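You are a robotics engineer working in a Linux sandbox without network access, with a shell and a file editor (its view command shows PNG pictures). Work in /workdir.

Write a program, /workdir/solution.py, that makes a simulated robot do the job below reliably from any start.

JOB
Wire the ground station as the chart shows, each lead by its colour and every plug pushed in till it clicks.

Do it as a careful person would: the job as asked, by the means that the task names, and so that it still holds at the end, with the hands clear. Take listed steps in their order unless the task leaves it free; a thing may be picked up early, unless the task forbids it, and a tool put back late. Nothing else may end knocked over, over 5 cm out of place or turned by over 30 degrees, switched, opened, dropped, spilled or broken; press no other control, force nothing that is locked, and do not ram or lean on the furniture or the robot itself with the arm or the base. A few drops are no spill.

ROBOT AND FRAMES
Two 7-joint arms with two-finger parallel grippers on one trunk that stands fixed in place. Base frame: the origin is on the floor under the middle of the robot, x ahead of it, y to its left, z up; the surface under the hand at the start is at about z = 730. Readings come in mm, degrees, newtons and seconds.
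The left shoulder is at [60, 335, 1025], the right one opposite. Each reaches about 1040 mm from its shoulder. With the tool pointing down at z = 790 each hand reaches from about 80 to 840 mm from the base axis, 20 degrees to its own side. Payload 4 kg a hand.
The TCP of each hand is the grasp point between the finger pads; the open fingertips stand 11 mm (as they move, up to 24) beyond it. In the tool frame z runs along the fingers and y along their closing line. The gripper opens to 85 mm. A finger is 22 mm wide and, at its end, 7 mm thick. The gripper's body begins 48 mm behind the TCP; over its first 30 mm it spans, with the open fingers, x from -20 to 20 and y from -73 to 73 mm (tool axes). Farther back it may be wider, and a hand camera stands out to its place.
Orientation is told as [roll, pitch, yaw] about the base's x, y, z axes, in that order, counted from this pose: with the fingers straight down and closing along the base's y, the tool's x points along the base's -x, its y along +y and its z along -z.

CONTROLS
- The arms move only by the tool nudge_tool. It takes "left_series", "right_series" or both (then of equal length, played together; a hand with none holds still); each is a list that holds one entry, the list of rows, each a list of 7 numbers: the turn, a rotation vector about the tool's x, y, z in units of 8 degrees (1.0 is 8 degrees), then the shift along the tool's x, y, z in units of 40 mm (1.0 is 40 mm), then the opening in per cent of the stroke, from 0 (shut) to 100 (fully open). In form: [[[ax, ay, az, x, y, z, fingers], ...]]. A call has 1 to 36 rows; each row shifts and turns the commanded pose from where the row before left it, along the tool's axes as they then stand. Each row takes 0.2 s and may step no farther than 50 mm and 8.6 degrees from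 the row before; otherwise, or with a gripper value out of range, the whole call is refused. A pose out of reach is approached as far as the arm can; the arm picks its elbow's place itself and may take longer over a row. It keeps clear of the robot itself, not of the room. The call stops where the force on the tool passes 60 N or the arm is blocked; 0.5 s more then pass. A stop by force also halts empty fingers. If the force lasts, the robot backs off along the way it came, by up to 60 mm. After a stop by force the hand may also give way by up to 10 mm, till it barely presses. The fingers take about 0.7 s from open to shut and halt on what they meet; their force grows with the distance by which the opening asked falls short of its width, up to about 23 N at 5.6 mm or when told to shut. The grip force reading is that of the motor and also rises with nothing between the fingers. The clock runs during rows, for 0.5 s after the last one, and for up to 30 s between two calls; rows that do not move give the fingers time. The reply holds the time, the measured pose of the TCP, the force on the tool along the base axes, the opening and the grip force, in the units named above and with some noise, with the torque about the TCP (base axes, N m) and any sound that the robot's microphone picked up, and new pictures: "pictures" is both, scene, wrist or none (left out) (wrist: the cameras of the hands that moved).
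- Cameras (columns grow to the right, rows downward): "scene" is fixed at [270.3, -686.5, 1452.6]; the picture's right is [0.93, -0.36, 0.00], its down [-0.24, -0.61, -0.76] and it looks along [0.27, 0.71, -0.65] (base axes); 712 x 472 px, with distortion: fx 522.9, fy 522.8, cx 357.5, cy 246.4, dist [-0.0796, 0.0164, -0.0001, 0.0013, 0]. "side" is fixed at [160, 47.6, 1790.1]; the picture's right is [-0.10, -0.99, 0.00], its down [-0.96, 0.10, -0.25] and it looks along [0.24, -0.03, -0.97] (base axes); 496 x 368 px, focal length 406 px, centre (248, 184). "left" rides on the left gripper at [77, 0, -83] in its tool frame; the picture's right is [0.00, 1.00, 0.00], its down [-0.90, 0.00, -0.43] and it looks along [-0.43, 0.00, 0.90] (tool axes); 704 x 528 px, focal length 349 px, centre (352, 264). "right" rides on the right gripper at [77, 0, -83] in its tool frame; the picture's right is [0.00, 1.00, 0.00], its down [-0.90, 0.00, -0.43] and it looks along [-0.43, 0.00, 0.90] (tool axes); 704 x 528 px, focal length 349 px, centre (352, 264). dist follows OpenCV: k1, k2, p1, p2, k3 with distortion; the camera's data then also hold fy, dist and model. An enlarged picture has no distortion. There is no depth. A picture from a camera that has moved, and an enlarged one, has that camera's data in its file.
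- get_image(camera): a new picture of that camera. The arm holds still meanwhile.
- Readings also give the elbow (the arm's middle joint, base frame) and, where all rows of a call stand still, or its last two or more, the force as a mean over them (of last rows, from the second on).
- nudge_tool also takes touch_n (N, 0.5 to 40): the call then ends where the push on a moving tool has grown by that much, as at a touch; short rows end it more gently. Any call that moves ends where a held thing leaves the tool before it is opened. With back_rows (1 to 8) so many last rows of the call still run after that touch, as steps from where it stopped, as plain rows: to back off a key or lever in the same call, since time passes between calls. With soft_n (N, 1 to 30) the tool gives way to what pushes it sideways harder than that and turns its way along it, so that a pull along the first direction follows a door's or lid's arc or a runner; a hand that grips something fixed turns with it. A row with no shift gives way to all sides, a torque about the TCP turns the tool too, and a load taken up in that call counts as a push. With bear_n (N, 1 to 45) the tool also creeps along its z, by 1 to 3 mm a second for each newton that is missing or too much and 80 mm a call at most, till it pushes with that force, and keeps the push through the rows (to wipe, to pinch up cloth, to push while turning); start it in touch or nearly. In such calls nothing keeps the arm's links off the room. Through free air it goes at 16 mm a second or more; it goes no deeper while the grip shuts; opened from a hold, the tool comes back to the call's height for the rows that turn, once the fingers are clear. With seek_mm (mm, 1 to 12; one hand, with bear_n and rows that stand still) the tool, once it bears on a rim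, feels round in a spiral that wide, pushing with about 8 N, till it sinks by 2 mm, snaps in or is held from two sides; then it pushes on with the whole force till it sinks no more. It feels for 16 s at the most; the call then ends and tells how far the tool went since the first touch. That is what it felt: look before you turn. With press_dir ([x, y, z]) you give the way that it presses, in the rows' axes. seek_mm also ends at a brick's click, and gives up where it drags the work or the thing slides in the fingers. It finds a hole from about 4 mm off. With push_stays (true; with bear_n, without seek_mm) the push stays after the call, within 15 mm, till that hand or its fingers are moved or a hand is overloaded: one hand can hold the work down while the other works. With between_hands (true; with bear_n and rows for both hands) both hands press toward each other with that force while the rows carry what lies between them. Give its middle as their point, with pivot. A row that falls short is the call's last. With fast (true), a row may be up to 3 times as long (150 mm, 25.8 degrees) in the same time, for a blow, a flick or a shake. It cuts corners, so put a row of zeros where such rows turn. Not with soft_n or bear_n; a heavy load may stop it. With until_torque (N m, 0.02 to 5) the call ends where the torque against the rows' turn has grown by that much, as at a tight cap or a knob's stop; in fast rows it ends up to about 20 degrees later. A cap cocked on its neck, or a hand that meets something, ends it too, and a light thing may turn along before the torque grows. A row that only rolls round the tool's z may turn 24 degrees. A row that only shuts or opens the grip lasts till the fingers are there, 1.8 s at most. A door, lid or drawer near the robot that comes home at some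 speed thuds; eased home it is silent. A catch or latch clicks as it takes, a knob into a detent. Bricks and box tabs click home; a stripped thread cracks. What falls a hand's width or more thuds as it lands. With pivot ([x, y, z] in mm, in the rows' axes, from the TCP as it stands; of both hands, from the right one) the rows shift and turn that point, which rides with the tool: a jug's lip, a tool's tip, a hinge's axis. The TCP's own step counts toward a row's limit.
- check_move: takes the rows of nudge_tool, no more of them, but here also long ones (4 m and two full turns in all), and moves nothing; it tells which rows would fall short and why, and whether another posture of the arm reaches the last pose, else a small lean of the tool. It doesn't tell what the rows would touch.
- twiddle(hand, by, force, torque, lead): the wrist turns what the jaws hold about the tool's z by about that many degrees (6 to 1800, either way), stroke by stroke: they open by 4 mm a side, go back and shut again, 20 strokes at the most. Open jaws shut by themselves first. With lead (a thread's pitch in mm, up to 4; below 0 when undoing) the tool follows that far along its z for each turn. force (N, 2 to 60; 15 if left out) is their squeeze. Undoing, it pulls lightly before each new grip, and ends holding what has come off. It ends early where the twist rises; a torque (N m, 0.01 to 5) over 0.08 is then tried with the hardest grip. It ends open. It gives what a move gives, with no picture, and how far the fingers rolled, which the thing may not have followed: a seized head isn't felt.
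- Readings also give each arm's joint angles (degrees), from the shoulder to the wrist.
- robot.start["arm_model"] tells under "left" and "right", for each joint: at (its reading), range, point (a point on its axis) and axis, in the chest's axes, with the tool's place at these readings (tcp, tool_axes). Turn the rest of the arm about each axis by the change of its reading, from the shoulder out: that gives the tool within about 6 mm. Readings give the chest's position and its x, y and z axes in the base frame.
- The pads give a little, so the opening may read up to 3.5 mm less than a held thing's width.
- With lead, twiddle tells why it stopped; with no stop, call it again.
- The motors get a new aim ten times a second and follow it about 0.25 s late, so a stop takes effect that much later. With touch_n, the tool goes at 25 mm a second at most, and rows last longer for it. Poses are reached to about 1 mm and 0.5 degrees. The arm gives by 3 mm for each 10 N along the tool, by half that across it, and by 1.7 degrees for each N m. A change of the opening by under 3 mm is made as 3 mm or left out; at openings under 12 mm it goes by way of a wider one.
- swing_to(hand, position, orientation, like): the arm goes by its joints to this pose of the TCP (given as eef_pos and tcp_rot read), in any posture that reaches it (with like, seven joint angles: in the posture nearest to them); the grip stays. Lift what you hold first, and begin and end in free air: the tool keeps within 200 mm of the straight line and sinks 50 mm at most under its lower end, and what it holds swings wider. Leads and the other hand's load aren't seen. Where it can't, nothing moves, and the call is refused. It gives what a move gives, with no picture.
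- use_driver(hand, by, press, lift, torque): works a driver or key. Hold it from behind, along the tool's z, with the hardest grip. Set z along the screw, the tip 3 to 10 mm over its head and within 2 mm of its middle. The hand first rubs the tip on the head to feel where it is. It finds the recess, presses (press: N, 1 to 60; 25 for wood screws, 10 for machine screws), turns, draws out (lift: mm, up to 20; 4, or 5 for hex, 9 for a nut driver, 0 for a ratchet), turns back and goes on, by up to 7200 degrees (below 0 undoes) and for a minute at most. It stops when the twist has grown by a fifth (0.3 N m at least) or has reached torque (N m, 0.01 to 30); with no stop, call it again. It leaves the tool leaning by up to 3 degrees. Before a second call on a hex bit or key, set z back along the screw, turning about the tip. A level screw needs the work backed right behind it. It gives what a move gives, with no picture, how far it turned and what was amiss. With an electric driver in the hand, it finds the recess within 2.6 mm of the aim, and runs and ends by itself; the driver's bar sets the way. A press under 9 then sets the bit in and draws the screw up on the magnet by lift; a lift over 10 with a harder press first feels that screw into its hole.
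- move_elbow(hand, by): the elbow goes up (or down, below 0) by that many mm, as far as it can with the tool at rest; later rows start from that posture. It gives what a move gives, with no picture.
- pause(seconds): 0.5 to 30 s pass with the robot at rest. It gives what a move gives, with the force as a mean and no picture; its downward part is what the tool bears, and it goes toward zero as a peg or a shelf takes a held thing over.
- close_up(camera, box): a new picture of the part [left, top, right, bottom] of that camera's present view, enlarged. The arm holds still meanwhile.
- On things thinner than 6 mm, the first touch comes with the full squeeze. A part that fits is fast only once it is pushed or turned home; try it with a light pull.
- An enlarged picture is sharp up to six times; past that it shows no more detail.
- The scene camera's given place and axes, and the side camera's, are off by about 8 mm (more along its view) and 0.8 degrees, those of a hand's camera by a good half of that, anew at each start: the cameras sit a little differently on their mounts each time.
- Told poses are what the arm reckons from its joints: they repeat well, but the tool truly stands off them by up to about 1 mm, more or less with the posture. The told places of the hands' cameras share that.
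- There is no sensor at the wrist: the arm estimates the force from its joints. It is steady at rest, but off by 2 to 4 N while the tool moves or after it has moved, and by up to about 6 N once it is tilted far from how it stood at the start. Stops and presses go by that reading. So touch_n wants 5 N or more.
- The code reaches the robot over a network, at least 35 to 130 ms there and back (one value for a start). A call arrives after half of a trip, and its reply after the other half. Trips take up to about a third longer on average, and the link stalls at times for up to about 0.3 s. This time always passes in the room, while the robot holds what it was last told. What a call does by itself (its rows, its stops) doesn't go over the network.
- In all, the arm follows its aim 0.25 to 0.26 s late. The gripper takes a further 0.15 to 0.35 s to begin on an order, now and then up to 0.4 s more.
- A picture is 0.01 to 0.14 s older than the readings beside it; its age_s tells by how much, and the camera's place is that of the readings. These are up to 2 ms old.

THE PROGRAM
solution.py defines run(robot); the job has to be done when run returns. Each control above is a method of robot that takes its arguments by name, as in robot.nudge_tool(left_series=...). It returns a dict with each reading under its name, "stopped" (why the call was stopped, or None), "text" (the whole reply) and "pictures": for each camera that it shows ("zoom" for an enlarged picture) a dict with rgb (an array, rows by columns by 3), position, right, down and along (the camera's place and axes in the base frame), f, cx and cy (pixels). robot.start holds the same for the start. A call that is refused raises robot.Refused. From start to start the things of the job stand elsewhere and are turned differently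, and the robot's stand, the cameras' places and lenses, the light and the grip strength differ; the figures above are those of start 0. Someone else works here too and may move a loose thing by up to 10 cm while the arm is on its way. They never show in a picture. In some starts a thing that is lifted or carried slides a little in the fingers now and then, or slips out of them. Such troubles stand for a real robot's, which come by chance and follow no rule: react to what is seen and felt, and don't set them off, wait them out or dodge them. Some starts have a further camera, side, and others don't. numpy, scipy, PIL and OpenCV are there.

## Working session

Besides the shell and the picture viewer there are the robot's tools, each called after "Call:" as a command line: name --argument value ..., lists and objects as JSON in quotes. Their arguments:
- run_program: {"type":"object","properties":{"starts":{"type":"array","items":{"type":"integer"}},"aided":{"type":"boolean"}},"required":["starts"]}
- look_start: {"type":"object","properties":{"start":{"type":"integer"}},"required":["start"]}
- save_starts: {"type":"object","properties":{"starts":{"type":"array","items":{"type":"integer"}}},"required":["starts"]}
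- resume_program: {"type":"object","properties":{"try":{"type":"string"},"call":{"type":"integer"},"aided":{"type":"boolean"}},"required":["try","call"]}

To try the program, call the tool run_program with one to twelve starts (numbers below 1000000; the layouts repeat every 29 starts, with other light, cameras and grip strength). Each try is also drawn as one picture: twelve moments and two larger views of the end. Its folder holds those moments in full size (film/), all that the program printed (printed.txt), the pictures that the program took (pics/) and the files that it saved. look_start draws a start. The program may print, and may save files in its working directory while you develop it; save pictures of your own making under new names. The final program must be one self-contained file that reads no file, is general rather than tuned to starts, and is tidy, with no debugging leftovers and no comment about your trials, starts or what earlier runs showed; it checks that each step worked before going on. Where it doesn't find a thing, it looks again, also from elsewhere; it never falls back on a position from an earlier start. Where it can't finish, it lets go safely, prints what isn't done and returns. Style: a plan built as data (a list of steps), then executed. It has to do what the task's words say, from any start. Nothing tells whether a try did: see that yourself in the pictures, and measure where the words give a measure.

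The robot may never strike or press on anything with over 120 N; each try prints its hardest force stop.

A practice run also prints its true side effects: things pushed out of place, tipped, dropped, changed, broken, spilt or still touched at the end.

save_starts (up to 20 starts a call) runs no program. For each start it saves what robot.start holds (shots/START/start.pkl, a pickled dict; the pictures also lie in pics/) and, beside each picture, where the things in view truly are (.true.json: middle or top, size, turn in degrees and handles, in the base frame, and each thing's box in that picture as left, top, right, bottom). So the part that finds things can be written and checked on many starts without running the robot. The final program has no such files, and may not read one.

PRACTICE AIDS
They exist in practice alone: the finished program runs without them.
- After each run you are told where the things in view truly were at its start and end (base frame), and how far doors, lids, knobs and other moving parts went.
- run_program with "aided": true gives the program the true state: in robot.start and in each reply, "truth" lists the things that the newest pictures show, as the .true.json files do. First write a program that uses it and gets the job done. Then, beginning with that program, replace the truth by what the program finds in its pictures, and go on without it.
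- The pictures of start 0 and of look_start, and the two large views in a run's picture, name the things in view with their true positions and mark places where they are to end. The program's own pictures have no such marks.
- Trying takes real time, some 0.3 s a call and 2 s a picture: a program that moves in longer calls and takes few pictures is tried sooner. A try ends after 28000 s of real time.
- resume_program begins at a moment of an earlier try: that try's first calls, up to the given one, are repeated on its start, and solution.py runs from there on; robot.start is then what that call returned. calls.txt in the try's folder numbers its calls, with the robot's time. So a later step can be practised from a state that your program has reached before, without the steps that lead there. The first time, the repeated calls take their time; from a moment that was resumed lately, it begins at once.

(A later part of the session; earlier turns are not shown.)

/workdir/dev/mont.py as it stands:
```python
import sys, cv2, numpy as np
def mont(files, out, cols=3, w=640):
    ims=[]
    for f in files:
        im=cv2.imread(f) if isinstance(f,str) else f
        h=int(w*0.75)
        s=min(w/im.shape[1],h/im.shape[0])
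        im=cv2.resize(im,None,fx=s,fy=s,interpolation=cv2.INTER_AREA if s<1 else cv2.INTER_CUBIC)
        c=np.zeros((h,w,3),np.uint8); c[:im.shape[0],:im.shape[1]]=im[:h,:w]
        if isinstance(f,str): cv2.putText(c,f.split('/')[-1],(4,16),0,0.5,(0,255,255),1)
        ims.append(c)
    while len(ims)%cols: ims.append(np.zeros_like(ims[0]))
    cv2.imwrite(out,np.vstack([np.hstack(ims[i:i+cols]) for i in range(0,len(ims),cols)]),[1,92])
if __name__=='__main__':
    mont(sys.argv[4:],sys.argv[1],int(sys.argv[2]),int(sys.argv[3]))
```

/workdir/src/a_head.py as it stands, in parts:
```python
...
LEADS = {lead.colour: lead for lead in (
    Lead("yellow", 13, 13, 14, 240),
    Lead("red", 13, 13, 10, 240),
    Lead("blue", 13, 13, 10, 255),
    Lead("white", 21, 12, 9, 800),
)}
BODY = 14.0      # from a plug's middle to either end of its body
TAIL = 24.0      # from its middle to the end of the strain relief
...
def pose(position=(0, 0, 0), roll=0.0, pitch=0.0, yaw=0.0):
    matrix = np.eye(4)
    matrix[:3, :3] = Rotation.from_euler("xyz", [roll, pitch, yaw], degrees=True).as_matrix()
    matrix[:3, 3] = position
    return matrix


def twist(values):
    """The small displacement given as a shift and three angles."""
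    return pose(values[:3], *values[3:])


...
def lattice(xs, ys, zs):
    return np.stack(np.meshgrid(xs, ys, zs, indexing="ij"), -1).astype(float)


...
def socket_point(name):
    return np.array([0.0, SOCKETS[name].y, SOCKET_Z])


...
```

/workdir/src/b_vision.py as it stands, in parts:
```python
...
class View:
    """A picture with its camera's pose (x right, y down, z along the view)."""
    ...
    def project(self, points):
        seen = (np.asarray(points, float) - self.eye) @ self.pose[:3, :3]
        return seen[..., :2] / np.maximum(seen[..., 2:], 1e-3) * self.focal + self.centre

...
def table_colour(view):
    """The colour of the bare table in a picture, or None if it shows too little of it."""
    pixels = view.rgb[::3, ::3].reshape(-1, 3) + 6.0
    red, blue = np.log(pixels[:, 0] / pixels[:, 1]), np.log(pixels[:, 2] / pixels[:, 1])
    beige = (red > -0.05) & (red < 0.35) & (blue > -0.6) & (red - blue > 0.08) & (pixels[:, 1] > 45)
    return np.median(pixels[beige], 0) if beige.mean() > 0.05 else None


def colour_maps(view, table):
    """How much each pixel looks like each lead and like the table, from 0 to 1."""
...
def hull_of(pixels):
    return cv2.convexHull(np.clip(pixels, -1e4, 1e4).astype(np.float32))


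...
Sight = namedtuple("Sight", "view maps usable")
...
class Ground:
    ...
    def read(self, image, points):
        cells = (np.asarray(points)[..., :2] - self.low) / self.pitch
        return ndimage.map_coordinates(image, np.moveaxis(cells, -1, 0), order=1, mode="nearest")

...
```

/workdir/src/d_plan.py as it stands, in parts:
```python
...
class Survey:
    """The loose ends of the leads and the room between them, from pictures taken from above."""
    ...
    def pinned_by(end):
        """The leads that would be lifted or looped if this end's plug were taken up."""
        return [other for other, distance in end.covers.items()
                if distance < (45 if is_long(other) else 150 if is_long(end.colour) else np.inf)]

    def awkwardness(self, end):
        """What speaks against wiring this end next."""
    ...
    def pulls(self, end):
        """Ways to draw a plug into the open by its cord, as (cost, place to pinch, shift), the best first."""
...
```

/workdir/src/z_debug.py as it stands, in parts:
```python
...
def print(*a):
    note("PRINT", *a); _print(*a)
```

```bash
cd /workdir; cat > dev/t10.py <<'E'
import sys,pickle,json,time,glob
def note(*a): print('  ',*a)
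def note_fit(*a): pass
exec(''.join(open(f'src/{n}.py').read() for n in ('a_head','b_vision','c_robot','d_plan')))
np.set_printoptions(precision=1,suppress=True,linewidth=170)
frame=pose((524.2,249,730.8)); M={'left':twist([3.1,1.,1.2,-.4,-.4,.3]),'right':twist([-1.5,2,-1.1,-.1,0,.4])}
def load(f):
    p=json.load(open(f)); p['rgb']=cv2.imread(f[:-4]+'png')[...,::-1]; side='left' if 'left' in f else 'right'
    v=View(p,side,frame,M[side]); u=np.zeros(v.rgb.shape[:2],np.float32); u[:330]=1
    return Sight(v,colour_maps(v,table_colour(v)),u)
fs=[f for f in sorted(glob.glob('runs/008_start0/pics/*t.json'))[2:] if json.load(open(f))['position'][2]>1085]
print([f[-14:] for f in fs])
W=[{}, {'recorder AV IN':'yellow'}]; W.append({**W[1],'receiver AV OUT':'yellow'}); W+= [W[2]]*3
W.append({**W[2],'battery OUT A':'red'}); W.append({**W[-1],'battery OUT B':'blue'}); W.append({**W[-1],'monitor 12 V':'blue'}); W.append({**W[-1],'recorder SCREEN':'white'})
for k in (0,1,2,6,9):
    S=[load(f) for f in fs[2*k:2*k+2]]; wired=W[k]
    for name,colour in wired.items():
        low,high=socket_point(name) - (BODY + TAIL + 10, LEADS[colour].width / 2, 12), socket_point(name) + (0, LEADS[colour].width / 2, 7)
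        for view,_,usable in S:
            corners = lattice(*zip(np.add(low, (8, -2, 3)), np.add(high, (0, 2, 2)))).reshape(-1, 3)
            cv2.fillConvexPoly(usable, hull_of(view.project(corners)).astype(np.int32), 0.0)
    t=time.time(); s=Survey(S,wired); print(k,'t',time.time()-t)
    for e in s.ends:
        print('  ',e.colour,e.socket,e.cord[0],e.covers,round(s.awkwardness(e),1))
        if s.pinned_by(e):
            t=time.time(); P=s.pulls(e); print('      pulls',round(time.time()-t,2),[(round(c),p[:2,3].round(),sh[:2].round()) for c,p,sh in P[:3]])
E
python3 dev/t10.py
```

```text
['/022_left.json', '023_right.json', '/046_left.json', '047_right.json', '/073_left.json', '074_right.json', '/079_left.json', '080_right.json', '/085_left.json', '086_right.json', '/091_left.json', '092_right.json', '/117_left.json', '118_right.json', '/141_left.json', '142_right.json', '/168_left.json', '169_right.json', '/195_left.json', '196_right.json', '/212_left.json', '213_right.json']
0 t 4.538122892379761
   yellow recorder AV IN [ -77.9 -197.2    4. ] {'red': 211.0} 219.0
      pulls 0.06 [(19, array([-198., -170.]), array([ 68., 117.])), (20, array([-198., -170.]), array([103.,  87.])), (20, array([-198., -170.]), array([ 23., 133.]))]
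   yellow receiver AV OUT [-111.8 -286.5    4. ] {'red': 102.0} 221.0
      pulls 0.06 [(34, array([-195., -168.]), array([ 23., 133.])), (42, array([-195., -168.]), array([-23., 133.])), (43, array([-207., -179.]), array([ 23., 133.]))]
   red receiver 12 V [ -89.4 -234.6    4. ] {} 8.9
   red battery OUT A [ -93.1 -326.3    4. ] {} 8.7
   blue battery OUT B [-119.4 -411.6    4. ] {'white': 102.0} 28.8
   blue monitor 12 V [ -82.3 -515.2    4. ] {'white': 218.0} 28.6
   white recorder SCREEN [-51.7 155.2   4. ] {} 6.0
   white monitor VIDEO [ -56.8 -474.9    4. ] {} 4.0
1 t 4.5755615234375
   yellow receiver AV OUT [-121.8 -275.     4. ] {'red': 50.0} 212
      pulls 0.06 [(11, array([-134., -196.]), array([-50.,  87.])), (11, array([-134., -196.]), array([-12.,  69.])), (11, array([-137., -180.]), array([-12.,  69.]))]
   red receiver 12 V [ -86.9 -225.8    4. ] {} 9.1
   red battery OUT A [ -90.6 -326.3    4. ] {} 8.7
   blue battery OUT B [-119.4 -411.6    4. ] {'white': 102.0} 28.8
   blue monitor 12 V [ -81.  -515.3    4. ] {'white': 220.0} 28.6
   white recorder SCREEN [-50.5 155.2   4. ] {} 6.0
   white monitor VIDEO [ -56.8 -474.9    4. ] {} 4.0
2 t 3.5156209468841553
   red receiver 12 V [  -8.2 -205.1    4. ] {'yellow': 51.0} 100.6
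      pulls 0.06 [(12, array([-136., -170.]), array([ -68., -117.])), (15, array([-148., -180.]), array([ -68., -117.])), (17, array([-154., -195.]), array([ -68., -117.]))]
   red battery OUT A [ -91.1 -313.7    4. ] {'yellow': 253.0} 99.3
      pulls 0.06 [(12, array([-149., -237.]), array([ -23., -133.])), (12, array([-157., -207.]), array([ -23., -133.])), (12, array([-156., -222.]), array([ -23., -133.]))]
   blue battery OUT B [-119.4 -411.6    4. ] {'white': 102.0} 28.8
   blue monitor 12 V [ -84.8 -516.5    4. ] {'white': 216.0} 28.6
   white recorder SCREEN [-51.7 155.2   4. ] {} 6.0
   white monitor VIDEO [ -54.3 -474.9    4. ] {} 4.0
6 t 3.385071277618408
   red receiver 12 V [ -43.5 -126.7    4. ] {} -8
   blue battery OUT B [-120.7 -411.6    4. ] {'white': 101.0} 28.8
   blue monitor 12 V [ -82.9 -511.     4. ] {'white': 220.0} 28.6
   white recorder SCREEN [-50.5 155.2   4. ] {} 6.0
   white monitor VIDEO [ -54.3 -474.9    4. ] {} 4.0
9 t 2.0559561252593994
   red receiver 12 V [ -43.6 -126.7    4. ] {} -8
   white monitor VIDEO [ -49.2 -477.4    4. ] {} -3
```

Call:
run_program --starts '[0,8,11,12,25,26]' --aided true

```text
start 0: the program ran to its end; ended at 514 s after 302 calls; force stops 0; side effects: none; picture: runs/009_start0/film.png
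truly, at the start (base frame, mm): yellow lead middle [346.0, 42.0, 733.0]; yellow plug middle [437.0, 58.0, 736.0], turned -111.0 degrees; yellow plug middle [403.0, -30.0, 736.0], turned -111.0 degrees; red lead middle [343.0, -30.0, 734.0]; red plug middle [421.0, 17.0, 736.0], turned -90.0 degrees; red plug middle [419.0, -78.0, 736.0], turned -91.0 degrees; blue lead middle [336.0, -245.0, 733.0]; blue plug middle [392.0, -169.0, 736.0], turned -70.0 degrees; blue plug middle [428.0, -267.0, 736.0], turned -70.0 degrees; white lead middle [323.0, 89.0, 733.0]; white plug middle [457.0, 404.0, 736.0], turned -90.0 degrees; white plug middle [454.0, -226.0, 736.0], turned -92.0 degrees; wiring chart middle [810.0, 24.0, 863.0], turned -88.0 degrees
truly, at the end (base frame, mm): yellow lead middle [435.0, 135.0, 761.0]; yellow plug middle [513.0, 190.0, 770.0], turned -90.0 degrees; yellow plug middle [513.0, 80.0, 770.0], turned -90.0 degrees; red lead middle [440.0, -27.0, 779.0]; red plug middle [511.0, 21.0, 770.0], turned -91.0 degrees; red plug middle [511.0, -95.0, 770.0], turned -91.0 degrees; blue lead middle [436.0, -223.0, 760.0]; blue plug middle [511.0, -155.0, 769.0], turned -90.0 degrees; blue plug middle [511.0, -290.0, 770.0], turned -90.0 degrees; white lead middle [358.0, -45.0, 740.0]; white plug middle [510.0, 250.0, 771.0], turned -90.0 degrees; white plug middle [511.0, -360.0, 770.0], turned -90.0 degrees
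All leads are wired.

start 8: the program ran to its end; ended at 695 s after 403 calls; force stops 0; side effects: none; picture: runs/009_start8/film.png
truly, at the start (base frame, mm): yellow lead middle [393.0, 247.0, 733.0]; yellow plug middle [478.0, 282.0, 736.0], turned -99.0 degrees; yellow plug middle [464.0, 188.0, 736.0], turned -99.0 degrees; red lead middle [411.0, 48.0, 733.0]; red plug middle [486.0, 108.0, 736.0], turned -79.0 degrees; red plug middle [488.0, 1.0, 737.0], turned -87.0 degrees; blue lead middle [423.0, -39.0, 734.0]; blue plug middle [516.0, -35.0, 736.0], turned -121.0 degrees; blue plug middle [464.0, -124.0, 736.0], turned -122.0 degrees; white lead middle [309.0, 40.0, 690.0]; white plug middle [408.0, 360.0, 737.0], turned -76.0 degrees; white plug middle [471.0, -262.0, 736.0], turned -104.0 degrees; wiring chart middle [794.0, 214.0, 863.0], turned -92.0 degrees
truly, at the end (base frame, mm): yellow lead middle [485.0, 235.0, 762.0]; yellow plug middle [563.0, 290.0, 770.0], turned -90.0 degrees; yellow plug middle [563.0, 180.0, 770.0], turned -90.0 degrees; red lead middle [486.0, 56.0, 762.0]; red plug middle [561.0, 119.0, 770.0], turned -88.0 degrees; red plug middle [560.0, 4.0, 770.0], turned -87.0 degrees; blue lead middle [485.0, -120.0, 765.0]; blue plug middle [561.0, -55.0, 771.0], turned -90.0 degrees; blue plug middle [561.0, -190.0, 770.0], turned -90.0 degrees; white lead middle [405.0, 40.0, 739.0]; white plug middle [560.0, 350.0, 770.0], turned -89.0 degrees; white plug middle [561.0, -260.0, 770.0], turned -90.0 degrees
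wire_next_plug: no way to reach the blue plug was found
wire_next_plug: the blue plug sits badly in the fingers
All leads are wired.

start 11: the program ran to its end; ended at 392 s after 236 calls; force stops 0; side effects: none; picture: runs/009_start11/film.png
truly, at the start (base frame, mm): yellow lead middle [361.0, 154.0, 733.0]; yellow plug middle [440.0, 202.0, 736.0], turned -90.0 degrees; yellow plug middle [440.0, 107.0, 736.0], turned -90.0 degrees; red lead middle [435.0, -58.0, 733.0]; red plug middle [503.0, 2.0, 736.0], turned -80.0 degrees; red plug middle [520.0, -92.0, 736.0], turned -80.0 degrees; blue lead middle [339.0, -107.0, 733.0]; blue plug middle [422.0, -61.0, 736.0], turned -94.0 degrees; blue plug middle [414.0, -160.0, 736.0], turned -90.0 degrees; white lead middle [318.0, 44.0, 707.0]; white plug middle [477.0, 355.0, 736.0], turned -83.0 degrees; white plug middle [433.0, -273.0, 736.0], turned -98.0 degrees
truly, at the end (base frame, mm): yellow lead middle [485.0, 185.0, 762.0]; yellow plug middle [563.0, 240.0, 770.0], turned -90.0 degrees; yellow plug middle [563.0, 130.0, 770.0], turned -90.0 degrees; red lead middle [486.0, 13.0, 763.0]; red plug middle [561.0, 70.0, 770.0], turned -90.0 degrees; red plug middle [561.0, -45.0, 770.0], turned -90.0 degrees; blue lead middle [486.0, -172.0, 762.0]; blue plug middle [561.0, -105.0, 770.0], turned -90.0 degrees; blue plug middle [561.0, -240.0, 770.0], turned -90.0 degrees; white lead middle [407.0, 1.0, 740.0]; white plug middle [560.0, 300.0, 770.0], turned -90.0 degrees; white plug middle [560.0, -310.0, 770.0], turned -89.0 degrees
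All leads are wired.

start 12: the program ran to its end; ended at 529 s after 319 calls; force stops 0; side effects: none; picture: runs/009_start12/film.png
truly, at the start (base frame, mm): yellow lead middle [435.0, 124.0, 733.0]; yellow plug middle [483.0, 202.0, 736.0], turned -63.0 degrees; yellow plug middle [527.0, 118.0, 736.0], turned -62.0 degrees; red lead middle [468.0, 18.0, 733.0]; red plug middle [555.0, 41.0, 736.0], turned -107.0 degrees; red plug middle [528.0, -50.0, 736.0], turned -107.0 degrees; blue lead middle [384.0, -179.0, 733.0]; blue plug middle [478.0, -167.0, 736.0], turned -117.0 degrees; blue plug middle [431.0, -261.0, 736.0], turned -117.0 degrees; white lead middle [400.0, 46.0, 730.0]; white plug middle [395.0, 377.0, 736.0], turned -77.0 degrees; white plug middle [534.0, -237.0, 736.0], turned -77.0 degrees
truly, at the end (base frame, mm): yellow lead middle [535.0, 135.0, 763.0]; yellow plug middle [613.0, 190.0, 770.0], turned -90.0 degrees; yellow plug middle [613.0, 80.0, 770.0], turned -90.0 degrees; red lead middle [536.0, -37.0, 763.0]; red plug middle [611.0, 20.0, 770.0], turned -90.0 degrees; red plug middle [611.0, -95.0, 770.0], turned -90.0 degrees; blue lead middle [545.0, -226.0, 765.0]; blue plug middle [611.0, -155.0, 770.0], turned -90.0 degrees; blue plug middle [611.0, -290.0, 770.0], turned -90.0 degrees; white lead middle [528.0, -51.0, 748.0]; white plug middle [610.0, 250.0, 770.0], turned -90.0 degrees; white plug middle [610.0, -360.0, 770.0], turned -89.0 degrees
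wire_next_plug: the white plug sits badly in the fingers
wire_next_plug: the fingers do not hold the blue plug
All leads are wired.

start 25: the program ran to its end; ended at 446 s after 264 calls; force stops 0; side effects: none; picture: runs/009_start25/film.png
truly, at the start (base frame, mm): yellow lead middle [435.0, 123.0, 733.0]; yellow plug middle [511.0, 170.0, 736.0], turned -91.0 degrees; yellow plug middle [517.0, 75.0, 736.0], turned -92.0 degrees; red lead middle [454.0, 128.0, 736.0]; red plug middle [554.0, 125.0, 736.0], turned -118.0 degrees; red plug middle [480.0, 45.0, 737.0], turned -125.0 degrees; blue lead middle [433.0, -21.0, 733.0]; blue plug middle [528.0, -19.0, 736.0], turned -123.0 degrees; blue plug middle [471.0, -108.0, 736.0], turned -123.0 degrees; white lead middle [382.0, 77.0, 730.0]; white plug middle [469.0, 407.0, 736.0], turned -82.0 degrees; white plug middle [553.0, -217.0, 736.0], turned -82.0 degrees
truly, at the end (base frame, mm): yellow lead middle [535.0, 235.0, 762.0]; yellow plug middle [613.0, 290.0, 770.0], turned -90.0 degrees; yellow plug middle [613.0, 180.0, 770.0], turned -90.0 degrees; red lead middle [560.0, 95.0, 783.0]; red plug middle [609.0, 120.0, 769.0], turned -89.0 degrees; red plug middle [609.0, 7.0, 770.0], turned -94.0 degrees; blue lead middle [536.0, -122.0, 762.0]; blue plug middle [611.0, -55.0, 770.0], turned -90.0 degrees; blue plug middle [611.0, -190.0, 770.0], turned -90.0 degrees; white lead middle [457.0, 52.0, 740.0]; white plug middle [610.0, 350.0, 771.0], turned -90.0 degrees; white plug middle [610.0, -259.0, 770.0], turned -90.0 degrees
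All leads are wired.

start 26: the program ran to its end; ended at 436 s after 271 calls; force stops 0; side effects: none; picture: runs/009_start26/film.png
truly, at the start (base frame, mm): yellow lead middle [293.0, 264.0, 733.0]; yellow plug middle [372.0, 311.0, 736.0], turned -90.0 degrees; yellow plug middle [372.0, 216.0, 736.0], turned -90.0 degrees; red lead middle [299.0, 19.0, 733.0]; red plug middle [352.0, 92.0, 736.0], turned -68.0 degrees; red plug middle [388.0, 4.0, 736.0], turned -67.0 degrees; blue lead middle [246.0, -118.0, 733.0]; blue plug middle [330.0, -74.0, 736.0], turned -96.0 degrees; blue plug middle [319.0, -179.0, 736.0], turned -96.0 degrees; white lead middle [301.0, 87.0, 737.0]; white plug middle [371.0, 429.0, 736.0], turned -137.0 degrees; white plug middle [366.0, -223.0, 736.0], turned -111.0 degrees; wiring chart middle [748.0, 86.0, 863.0], turned -105.0 degrees
truly, at the end (base frame, mm): yellow lead middle [387.0, 240.0, 762.0]; yellow plug middle [463.0, 290.0, 770.0], turned -90.0 degrees; yellow plug middle [463.0, 180.0, 770.0], turned -90.0 degrees; red lead middle [385.0, 63.0, 764.0]; red plug middle [461.0, 120.0, 770.0], turned -90.0 degrees; red plug middle [461.0, 5.0, 771.0], turned -90.0 degrees; blue lead middle [385.0, -123.0, 763.0]; blue plug middle [461.0, -55.0, 770.0], turned -90.0 degrees; blue plug middle [461.0, -190.0, 771.0], turned -90.0 degrees; white lead middle [310.0, 30.0, 746.0]; white plug middle [460.0, 350.0, 771.0], turned 91.0 degrees; white plug middle [460.0, -260.0, 770.0], turned -90.0 degrees
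All leads are wired.
```

```bash
cd /workdir; cat > dev/lg.sh <<'E'
#!/bin/bash
# brief log
grep -v "check \|  text\|force on the tool changed\|inspect \|hover \|  grip change\|seat \|STEP\| down \| held \|calib" $1/log.txt | cut -c1-${2:-200}
E
chmod +x dev/lg.sh; dev/lg.sh runs/009_start25 330
```

```text
[ 18    14] frame [625.6 352.  730.8] -0.02
[ 24    22] ends [('y', ' AV IN', 279, {'red': 207.0}), ('y', 'AV OUT', 221, {'red': 99.0}), ('r', 'r 12 V', 18, {}), ('r', ' OUT A', 17, {}), ('b', ' OUT B', 1, {}), ('b', 'r 12 V', -1, {}), ('w', 'SCREEN', 6, {}), ('w', ' VIDEO', 4, {})] -> monitor 12 V
[ 26    30] places [(0.0, 18.0, 0.0, 26.0), (1.8, 15.0, 0.0, 26.0)]
[ 27    30] move right lean -30.00 yaw -32.71 cost 2.75 open 26 None
[ 38    54] touch [ 8.8  0.  -0.1] [-0.1 -0.   0.9]
[ 39    56]   reply  snap
[ 39    56] press 20 [-0.7  0.2 -0.1] [-12.2  -1.7   2.2]
[ 40    57] WIRED monitor 12 V True
[ 48    68] ends [('y', ' AV IN', 279, {'red': 208.0}), ('y', 'AV OUT', 221, {'red': 98.0}), ('r', 'r 12 V', 9, {}), ('r', ' OUT A', 8, {}), ('b', ' OUT B', -8, {}), ('w', 'SCREEN', 6, {}), ('w', ' VIDEO', 4, {})] -> battery OUT B
[ 50    76] places [(0.0, 18.0, 0.0, 26.0), (1.8, 15.0, 0.0, 26.0)]
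[ 51    76] move right lean -25.00 yaw 44.74 cost -1.13 open 26 None
[ 62    97] touch [6.2 0.1 0.1] [-2.2  0.6  0.9]
[ 63    99]   reply  snap
[ 63    99] press 20 [-1.2  0.3 -0.5] [-12.9  -0.8   3.9]
[ 64   100] WIRED battery OUT B True
[ 72   111] ends [('y', ' AV IN', 279, {'red': 209.0}), ('y', 'AV OUT', 221, {'red': 99.0}), ('r', 'r 12 V', 9, {}), ('r', ' OUT A', 8, {}), ('w', 'SCREEN', 6, {}), ('w', ' VIDEO', 4, {})] -> monitor VIDEO
[ 74   118] places [(0.0, 18.0, 0.0, 34.0), (1.8, 15.0, 0.0, 34.0)]
[ 75   118] move right lean -30.00 yaw 7.74 cost 2.75 open 34 None
[ 86   140] touch [ 6.8 -0.1 -0.4] [-2.2  0.8  0.8]
[ 87   142]   reply  snap
[ 87   142] press 20 [-0.6 -0.3 -0.6] [-13.8  -0.4   2.8]
[ 88   143] WIRED monitor VIDEO True
[ 96   154] ends [('y', ' AV IN', 279, {'red': 211.0}), ('y', 'AV OUT', 221, {'red': 97.0}), ('r', 'r 12 V', 9, {}), ('r', ' OUT A', 8, {}), ('w', 'SCREEN', -3, {})] -> recorder SCREEN
[ 98   161] places [(0.0, 18.0, 0.0, 34.0), (1.8, 15.0, 0.0, 34.0)]
[ 99   161] move left lean -16.00 yaw 13.08 cost 0.75 open 34 None
[110   184] touch [ 8.4  1.1 -0.6] [-1.6 -0.1  2.7]
[111   186] press 20 [ 2.8  0.2 -1.5] [-19.7  -0.1   5.7]
[112   188]   reply  snap
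[112   188] press 24 [-1.2 -0.1 -1. ] [-26.2  -0.    6.3]
[113   190] WIRED recorder SCREEN True
[121   200] ends [('y', ' AV IN', 279, {'red': 207.0}), ('y', 'AV OUT', 221, {'red': 100.0}), ('r', 'r 12 V', 9, {}), ('r', ' OUT A', 8, {})] -> battery OUT A
[123   206] places [(0.0, 18.0, 0.0, 26.0), (1.8, 15.0, 0.0, 26.0)]
[124   206] move left lean -25.00 yaw -35.23 cost -0.78 open 26 None
[134   231] touch [ 7.9 -0.2 -0.4] [-2.4  0.7  0.6]
[135   232]   reply  snap
[135   232] press 20 [ 0.5  0.  -0.8] [-11.6   2.1   2.7]
[136   234] WIRED battery OUT A True
[144   244] ends [('y', ' AV IN', 219, {'red': 261.0}), ('y', 'AV OUT', 221, {'red': 50.0}), ('r', 'r 12 V', 1, {})] -> receiver 12 V
[146   250] places [(0.0, 18.0, 0.0, 26.0), (1.8, 15.0, 0.0, 26.0)]
[147   250] move left lean -25.00 yaw 19.36 cost -1.25 open 26 None
[157   270] touch [ 6.3 -0.3 -0.5] [-2.1 -1.2  0.7]
[158   272]   reply  snap
[158   272] press 20 [-1.1  0.  -0.6] [-16.6  -0.5   3.5]
[159   273] WIRED receiver 12 V True
[167   285] ends [('y', ' AV IN', 99, {'red': 288.0}), ('y', 'AV OUT', 161, {'red': 26.0})] -> recorder AV IN
[169   290] move left lean 0.00 yaw -1.50 cost 12.96 open 22 [35.  60.6  0. ]
[173   298] pinch at [-0.3  0.1 -1.8]
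[176   302] pinched 3.20
[177   305] pulled 3.20 [34.7 60.7 -0.4]
[185   316] ends [('y', ' AV IN', 111, {'red': 291.0}), ('y', 'AV OUT', 161, {'red': 26.0})] -> recorder AV IN
[187   322] move left lean 0.00 yaw -48.48 cost 7.37 open 22 [-30.6 -25.7   0. ]
[191   330] pinch at [ 0.  -0.7 -1.3]
[194   333] pinched 2.90
[195   335] pulled 2.30 [-31.2 -25.5   0. ]
[203   346] ends [('y', ' AV IN', 23, {}), ('y', 'AV OUT', 1, {})] -> receiver AV OUT
[205   350] places [(3.6, 24.0, 0.0, 26.0), (3.7, 21.0, 0.0, 26.0)]
[206   350] move left lean -25.00 yaw -15.54 cost 2.35 open 26 None
[217   375] touch [14.1 -0.6  0.1] [ 0.  -0.2  0.2]
[218   377] press 20 [ 5.2  0.1 -2.1] [-14.3  -0.    1.7]
[219   378]   reply  snap
[219   378] press 24 [ 0.5  0.  -1.9] [-24.5  -0.9   1.8]
[220   380] WIRED receiver AV OUT True
[228   391] ends [('y', ' AV IN', 16, {})] -> recorder AV IN
[230   395] places [(0.0, 18.0, 0.0, 26.0), (1.8, 15.0, 0.0, 26.0)]
[231   395] move left lean -25.00 yaw 1.70 cost -1.25 open 26 None
[242   417] touch [13.2 -0.3  0.1] [-0.5  1.2  0.5]
[243   419] press 20 [ 5.7 -0.  -1.8] [-8.2  0.1  1.7]
[244   420]   reply  snap
[244   420] press 24 [-0.2 -0.2 -1.9] [-21.7   0.9   3.8]
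[245   422] WIRED recorder AV IN True
[249   429] gap recorder SCREEN -0.50 [610.0, 350.0, 771.0]
[251   430] gap recorder AV IN -1.00 [613.0, 290.0, 770.0]
[253   432] gap receiver AV OUT -1.50 [613.0, 180.0, 770.0]
[255   434] gap receiver 12 V 0.25 [609.0, 120.0, 769.0]
[257   436] gap battery OUT A -0.50 [609.0, 7.0, 770.0]
[259   440] gap battery OUT B -1.00 [611.0, -55.0, 770.0]
[261   442] gap monitor 12 V -1.25 [611.0, -190.0, 770.0]
[263   443] gap monitor VIDEO -0.75 [610.0, -259.0, 770.0]
[264   446] PRINT All leads are wired.
[264   446] cpu 43.58
```

```bash
cd /workdir; cat > dev/gm.py <<'E'
import cv2, numpy as np, glob, sys
fs=sorted(glob.glob(sys.argv[1]+'/*ground*.jpg'))
if len(sys.argv)>2: fs=fs[int(sys.argv[2]):int(sys.argv[3])]
ims=[]
for f in fs:
    im=cv2.imread(f)[:220]; cv2.putText(im,f.split('/')[-1][5:-4],(4,210),0,0.6,(0,255,255),1); ims.append(cv2.resize(im,None,fx=.75,fy=.75,interpolation=cv2.INTER_AREA))
if len(ims)%2: ims.append(ims[0]*0)
cv2.imwrite('/tmp/m.png',np.vstack([np.hstack(ims[i:i+2]) for i in range(0,len(ims),2)]))
E
python3 dev/gm.py runs/009_start25
```

```text
(no output)
```

View /tmp/m.png

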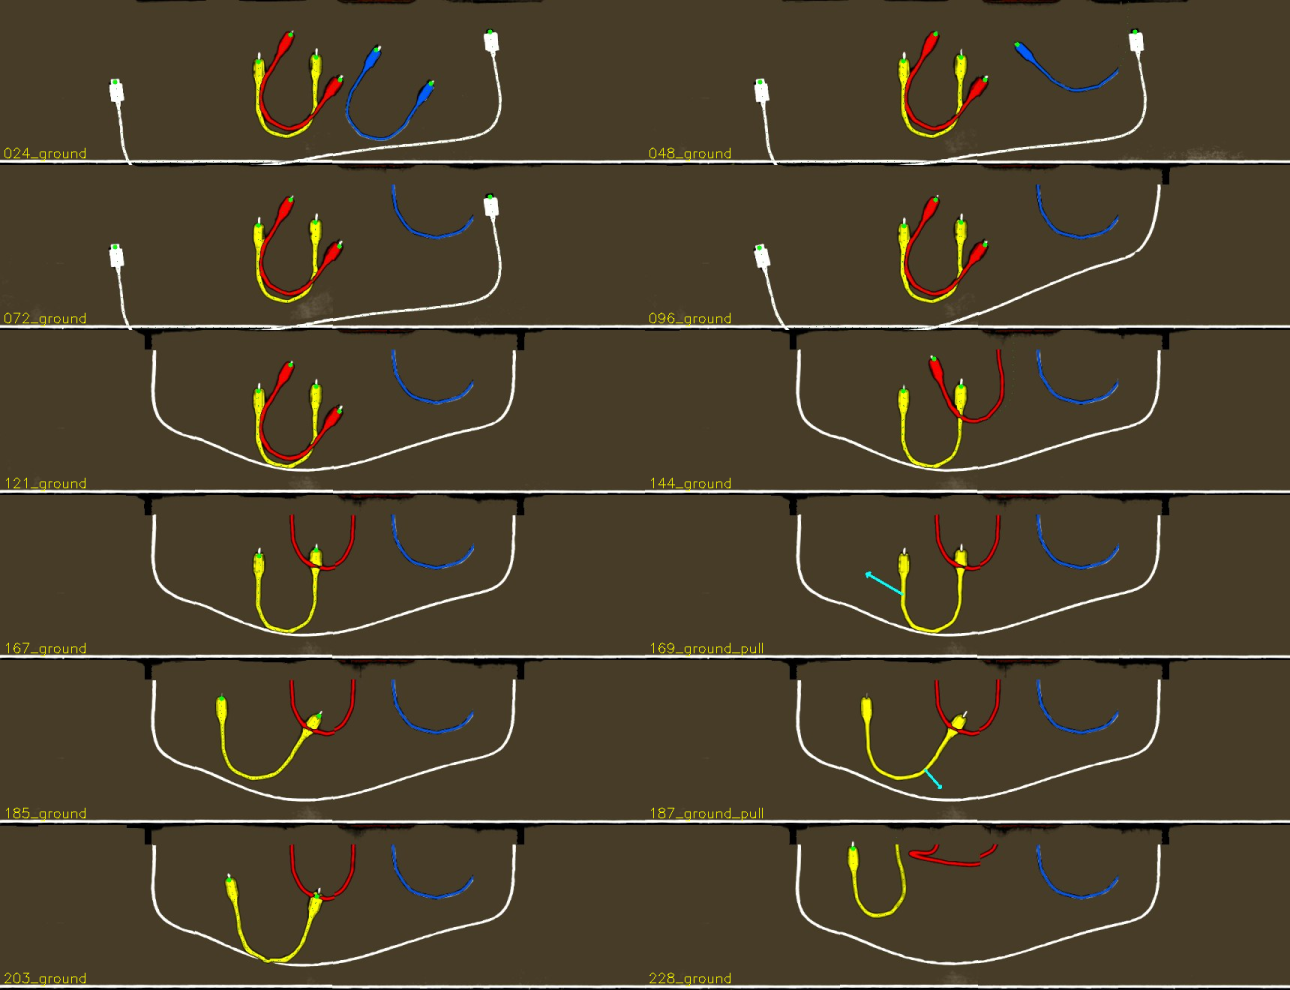

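```bash
cd /workdir; ls runs/009_start25/pics | tail -20 | grep png; python3 dev/mont.py /tmp/m.png 4 400 $(ls runs/009_start25/pics/*zoom.png | tail -14)
```

```text
271_zoom.png
275_zoom.png
287_zoom.png
289_zoom.png
291_zoom.png
293_zoom.png
295_zoom.png
297_zoom.png
299_zoom.png
302_zoom.png
```

View /tmp/m.png

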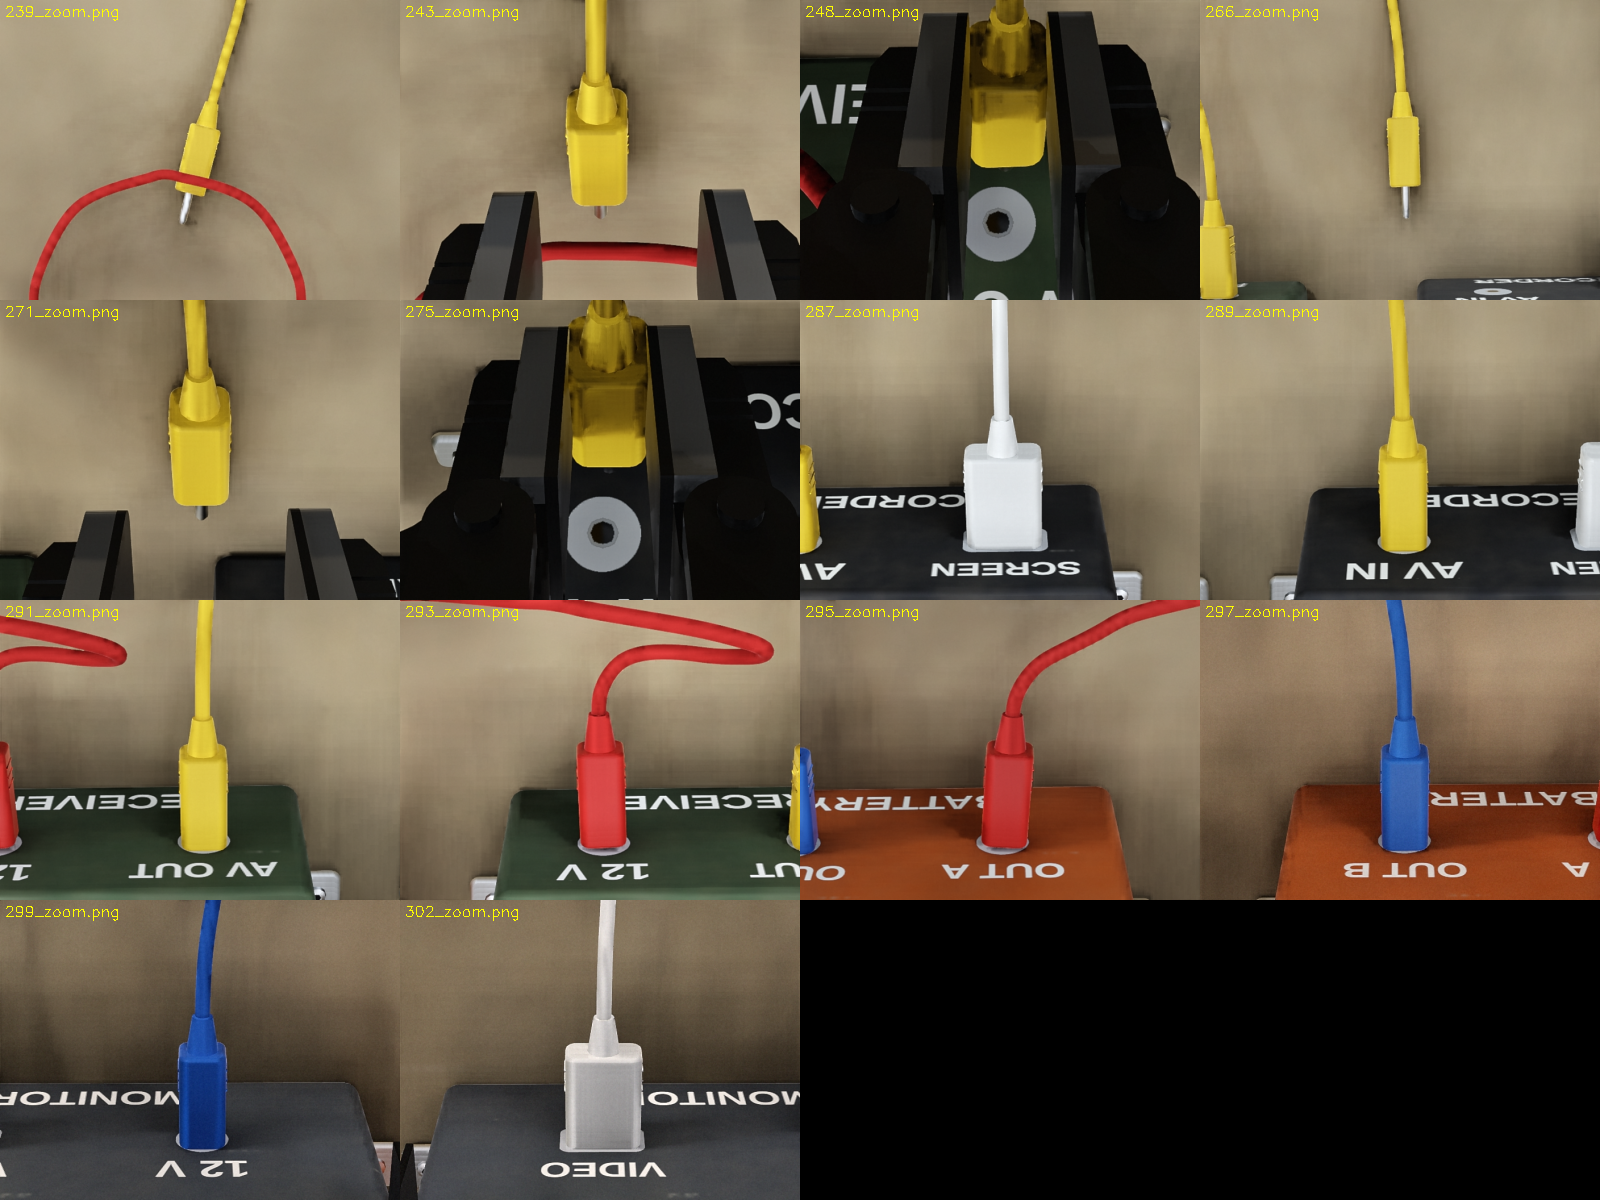

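```bash
cd /workdir; dev/lg.sh runs/009_start8 260 | grep -v "reply  snap\| gap \|WIRED"; grep "held\|grip change" runs/009_start8/log.txt | cut -c1-150; python3 dev/gm.py runs/009_start8
```

```text
[ 18    13] frame [573.5 352.  730.4] 0.06
[ 24    21] ends [('y', ' AV IN', 0, {}), ('y', 'AV OUT', 0, {}), ('r', 'r 12 V', 220, {'blue': 220.0}), ('r', ' OUT A', 280, {'blue': 95.0}), ('b', ' OUT B', 220, {'red': 79.0}), ('b', 'r 12 V', 219, {'red': 234.0}), ('w', 'SCREEN', 5, {}), ('w', ' VIDEO', 5,
[ 26    28] places [(0.0, 18.0, 0.0, 26.0), (1.8, 15.0, 0.0, 26.0)]
[ 27    28] move left lean -16.00 yaw -8.68 cost 0.75 open 26 None
[ 38    49] touch [14.2  0.4 -0.8] [-0.8  1.6 -0.2]
[ 39    50] press 20 [ 5.4  0.2 -2.1] [-16.3   2.3   1.4]
[ 40    52] press 24 [ 1.2  0.2 -2.1] [-24.5   1.4   3.4]
[ 49    65] ends [('y', 'AV OUT', -8, {}), ('r', 'r 12 V', 220, {'blue': 220.0}), ('r', ' OUT A', 280, {'blue': 95.0}), ('b', ' OUT B', 220, {'red': 78.0}), ('b', 'r 12 V', 219, {'red': 231.0}), ('w', 'SCREEN', 5, {}), ('w', ' VIDEO', 5, {})] -> receiver AV OU
[ 51    72] places [(0.0, 18.0, 0.0, 26.0), (1.8, 15.0, 0.0, 26.0)]
[ 52    72] move left lean -25.00 yaw -40.92 cost -1.25 open 26 None
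[ 62    92] touch [13.4 -0.5  0. ] [-0.8  0.4  0.4]
[ 63    94] press 20 [ 4.  -0.3 -1.7] [-16.1   0.9   3.6]
[ 64    95] press 24 [-0.   0.1 -1.7] [-24.3   2.2   4.2]
[ 73   109] ends [('r', 'r 12 V', 220, {'blue': 220.0}), ('r', ' OUT A', 280, {'blue': 94.0}), ('b', ' OUT B', 220, {'red': 79.0}), ('b', 'r 12 V', 219, {'red': 233.0}), ('w', 'SCREEN', 5, {}), ('w', ' VIDEO', 5, {})] -> monitor VIDEO
[ 75   116] places [(0.0, 18.0, 0.0, 34.0), (1.8, 15.0, 0.0, 34.0)]
[ 76   116] move right lean -30.00 yaw -14.55 cost 5.88 open 34 None
[ 87   137] touch [ 9.9 -0.2 -0.3] [-1.2  0.   1.8]
[ 88   138] press 20 [ 1.4  0.1 -0.7] [-13.1   0.4   2.1]
[ 97   149] ends [('r', 'r 12 V', 220, {'blue': 217.0}), ('r', ' OUT A', 280, {'blue': 95.0}), ('b', ' OUT B', 220, {'red': 81.0}), ('b', 'r 12 V', 219, {'red': 233.0}), ('w', 'SCREEN', -3, {})] -> recorder SCREEN
[ 99   156] places [(0.0, 18.0, 0.0, 34.0), (1.8, 15.0, 0.0, 34.0)]
[100   156] move left lean -16.00 yaw 16.46 cost 4.33 open 34 None
[111   179] touch [10.3  0.4 -1.4] [-1.1 -0.5  1.8]
[112   181] press 20 [ 1.4  0.1 -1.9] [-10.    0.5   3.3]
[121   194] ends [('r', 'r 12 V', 220, {'blue': 220.0}), ('r', ' OUT A', 280, {'blue': 95.0}), ('b', ' OUT B', 220, {'red': 76.0}), ('b', 'r 12 V', 219, {'red': 234.0})] -> monitor 12 V
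[123   201] move right lean 0.00 yaw -61.47 cost 24.62 open 22 [  23.4 -132.9    0. ]
[127   209] pinch at [ 0.4 -0.2 -1.5]
[130   213] pinched 3.20
[131   219] pulled 3.20 [  23.8 -132.7    0.2]
[139   230] ends [('r', 'r 12 V', 219, {'blue': 226.0}), ('r', ' OUT A', 281, {'blue': 85.0}), ('b', ' OUT B', 229, {'red': 70.0}), ('b', 'r 12 V', 302, {'red': 233.0})] -> receiver 12 V
[150   240] move right lean 0.00 yaw 41.50 cost 18.19 open 22 [ 23.4 132.9   0. ]
[154   251] pinch at [ 0.2  0.4 -1.3]
[157   254] pinched 3.60
[158   260] pulled 3.60 [ 22.7 132.6   0.1]
[166   270] ends [('r', 'r 12 V', 233, {'blue': 232.0}), ('r', ' OUT A', 281, {'blue': 85.0}), ('b', ' OUT B', 220, {'red': 76.0}), ('b', 'r 12 V', 231, {'red': 241.0})] -> battery OUT B
[168   278] move right lean 0.00 yaw 56.49 cost 18.54 open 22 [ -67.5 -116.9    0. ]
[172   286] pinch at [ 0.3  0.2 -1.3]
[175   294] pinched 4.00
[176   300] pulled 4.00 [ -67.6 -116.3   -0.2]
[184   310] ends [('r', 'r 12 V', 231, {'blue': 229.0}), ('r', ' OUT A', 281, {'blue': 83.0}), ('b', ' OUT B', 300, {'red': 63.0}), ('b', 'r 12 V', 241, {'red': 249.0})] -> receiver 12 V
[189   316] move left lean 8.00 yaw 27.00 cost 21.18 open 22 [ 67.5 116.9   0. ]
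[193   324] pinch at [ 0.4 -0.1 -2.2]
[196   329] pinched 3.20
[197   335] pulled 3.20 [ 67.8 115.8  -0.8]
[205   346] ends [('r', 'r 12 V', 305, {'blue': 220.0}), ('r', ' OUT A', 281, {'blue': 85.0}), ('b', ' OUT B', 241, {'red': 67.0}), ('b', 'r 12 V', 240, {'red': 247.0})] -> monitor 12 V
[207   353] move right lean 0.00 yaw 35.00 cost 44.52 open 22 [-126.9  -46.2    0. ]
[211   361] pinch at [ 0.9  0.7 -1.4]
[214   364] pinched 2.90
[215   370] pulled 2.90 [-127.   -46.     0.3]
[223   381] ends [('r', 'r 12 V', 244, {'blue': 232.0}), ('r', ' OUT A', 281, {'blue': 77.0}), ('b', ' OUT B', 292, {'red': 61.0}), ('b', 'r 12 V', 83, {})] -> monitor 12 V
[225   386] places [(74.5, 18.0, -2.5, 25.0), (76.3, 15.0, -2.5, 25.0)]
[225   386] PRINT wire_next_plug: no way to reach the blue plug was found
[231   391] ends [('r', 'r 12 V', 244, {'blue': 232.0}), ('r', ' OUT A', 281, {'blue': 78.0}), ('b', ' OUT B', 292, {'red': 56.0}), ('b', 'r 12 V', 95, {})] -> monitor 12 V
[233   396] places [(75.5, 18.0, -2.5, 25.0), (77.3, 15.0, -2.5, 25.0)]
[234   396] move right lean -30.00 yaw -10.03 cost 78.25 open 25 None
[244   426] PRINT wire_next_plug: the blue plug sits badly in the fingers
[250   431] ends [('r', 'r 12 V', 243, {'blue': 231.0}), ('r', ' OUT A', 281, {'blue': 85.0}), ('b', ' OUT B', 301, {'red': 59.0}), ('b', 'r 12 V', 277, {'red': 251.0})] -> receiver 12 V
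[255   438] move left lean 8.00 yaw 45.50 cost 32.24 open 22 [ 23.4 132.9   0. ]
[259   446] pinch at [ 0.1  0.7 -2.1]
[262   449] pinched 3.20
[263   455] pulled 3.20 [ 23.1 132.3   0.2]
[271   466] ends [('r', 'r 12 V', 257, {'blue': 233.0}), ('r', ' OUT A', 280, {'blue': 84.0}), ('b', ' OUT B', 292, {'red': 59.0}), ('b', 'r 12 V', 267, {'red': 253.0})] -> receiver 12 V
[273   471] places [(0.0, 18.0, 0.0, 26.0), (1.8, 15.0, 0.0, 26.0)]
[276   471] move left lean -16.00 yaw 52.47 cost 0.75 open 26 None
[287   495] touch [ 5.5  0.6 -0.7] [ 0.3 -1.4 -2.3]
[288   497] press 20 [-0.6  0.4 -0.8] [-12.    0.7   0.2]
[297   510] ends [('r', ' OUT A', 272, {'blue': 78.0}), ('b', ' OUT B', 292, {'red': 59.0}), ('b', 'r 12 V', 267, {'red': 257.0})] -> monitor 12 V
[299   516] places [(0.0, 18.0, 0.0, 26.0), (1.8, 15.0, 0.0, 26.0)]
[300   516] move right lean -30.00 yaw -41.35 cost 2.75 open 26 None
[310   538] touch [10.9  0.2 -0.4] [-0.6  0.4  0.4]
[311   540] press 20 [ 1.2 -0.3 -1.2] [-12.    0.    3.1]
[320   552] ends [('r', ' OUT A', 272, {'blue': 68.0}), ('b', ' OUT B', 293, {'red': 59.0})] -> battery OUT A
[322   557] places [(183.1, 24.0, 2.5, 25.0), (188.6, 24.0, 0.0, 21.0)]
[323   557] move right lean -25.00 yaw -0.93 cost 182.72 open 25 None
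[333   576] touch [11.1 -0.6  0.1] [-1.6  1.1 -0.6]
[334   577] press 20 [ 3.1 -1.2 -1.1] [-14.1  -1.    0.5]
[343   589] ends [('b', ' OUT B', 4, {})] -> battery OUT B
[348   595] places [(0.0, 18.0, 0.0, 26.0), (1.8, 15.0, 0.0, 26.0)]
[350   602] move right lean 0.00 yaw 73.00 cost 5.30 open 22 [-76.6 -64.3   0. ]
[354   612] pinch at [ 0.5  0.4 -1.5]
[357   616] pinched 0.00
[358   620] pulled 0.00 [-77.2 -63.1  -0.3]
[366   631] ends [('b', ' OUT B', 16, {})] -> battery OUT B
[368   635] places [(0.0, 18.0, 0.0, 26.0), (1.8, 15.0, 0.0, 26.0)]
[369   635] move right lean -25.00 yaw 43.09 cost -1.22 open 26 None
[380   657] touch [ 8.4 -0.1  0.1] [-0.1 -0.7  0.5]
[381   659] press 20 [-1.3 -0.1 -0.4] [-13.3  -1.9   0.5]
[403   695] PRINT All leads are wired.
[403   695] cpu 70.99
[ 34    44] held yellow [-42.7 -59.8  34.2] [ 0.7 -1.2 -0.9] score 0.00 share 0.78 err [-3.2  1.1  1.6] -1 tilt 91
[ 34    44]   grip change [-1.   0.4  0.4] [ 0.5 -1.  -0.5] socket [ 0.  -0.4 -0.5]
[ 59    88] held yellow [ -42.  -169.3   34.9] [ 0.4 -1.4 -0.6] score 0.00 share 0.85 err [-1.3  1.6  0.4] -1 tilt 91
[ 59    88]   grip change [-0.1  0.5  0.6] [ 0.4 -1.1 -0.4] socket [ 0.  -0.2 -0.3]
[ 83   132] held white [ -37.4 -607.7   33.9] [-0.1 -0.3 -0.1] score 0.00 share 0.78 err [-2.8  2.3  0.3] -0 tilt 88
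[ 83   132]   grip change [-0.8  2.  -0.2] [-0.1 -0.2  0.1] socket [ 0.   0.2 -0.4]
[107   175] held white [-37.8   0.   34. ] [ 1.  -0.3 -0.3] score 0.00 share 0.69 err [-2.8  1.   1.4] -0 tilt 89
[107   175]   grip change [-0.5  0.4  0.1] [ 0.6 -0.2 -0.3] socket [ 0.  -0.3 -0.4]
[241   419] held blue [ -40.1 -538.1   34.1] [-0.6 -1.2  0.3] score 0.00 share 0.66 err [-3.1  1.8  1.5] -1 tilt 91
[241   419]   grip change [-1.8  2.3  0.2] [-0.6 -1.3  0.3] socket [ 0.   0.2 -0.7]
[283   490] held red [ -37.9 -229.5   33.6] [ 0.2 -1.1  0. ] score 0.00 share 0.82 err [-0.2  1.4  0. ] -1 tilt 90
[283   490]   grip change [-0.3  0.3  0.1] [ 0.1 -1.4 -0.4] socket [ 0.  -0.1 -0. ]
[307   535] held blue [ -38.5 -537.3   35.2] [-0.8  0.8  0.3] score 0.00 share 0.73 err [-2.4  1.7  0.6] -1 tilt 90
[307   535]   grip change [-0.7  2.   0.4] [-0.6  1.1  0.2] socket [ 0.  -0.1 -0.4]
[330   572] held red [ -38.  -342.2   32.2] [0.1 0.1 0.3] score 0.00 share 0.70 err [-4.2  2.7  1.6] -1 tilt 91
[330   572]   grip change [ 0.1  3.1 -0.6] [-0.3 -0.3  0.1] socket [ 0.   0.2 -0.5]
[376   652] held blue [ -38.3 -403.1   34.4] [-0.8 -0.9  0.4] score 0.00 share 0.74 err [ 0.6  1.8 -0.2] -1 tilt 89
[376   652]   grip change [-0.1  2.1  0.8] [-0.5 -0.8  0.2] socket [ 0.   0.1 -0.2]
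```

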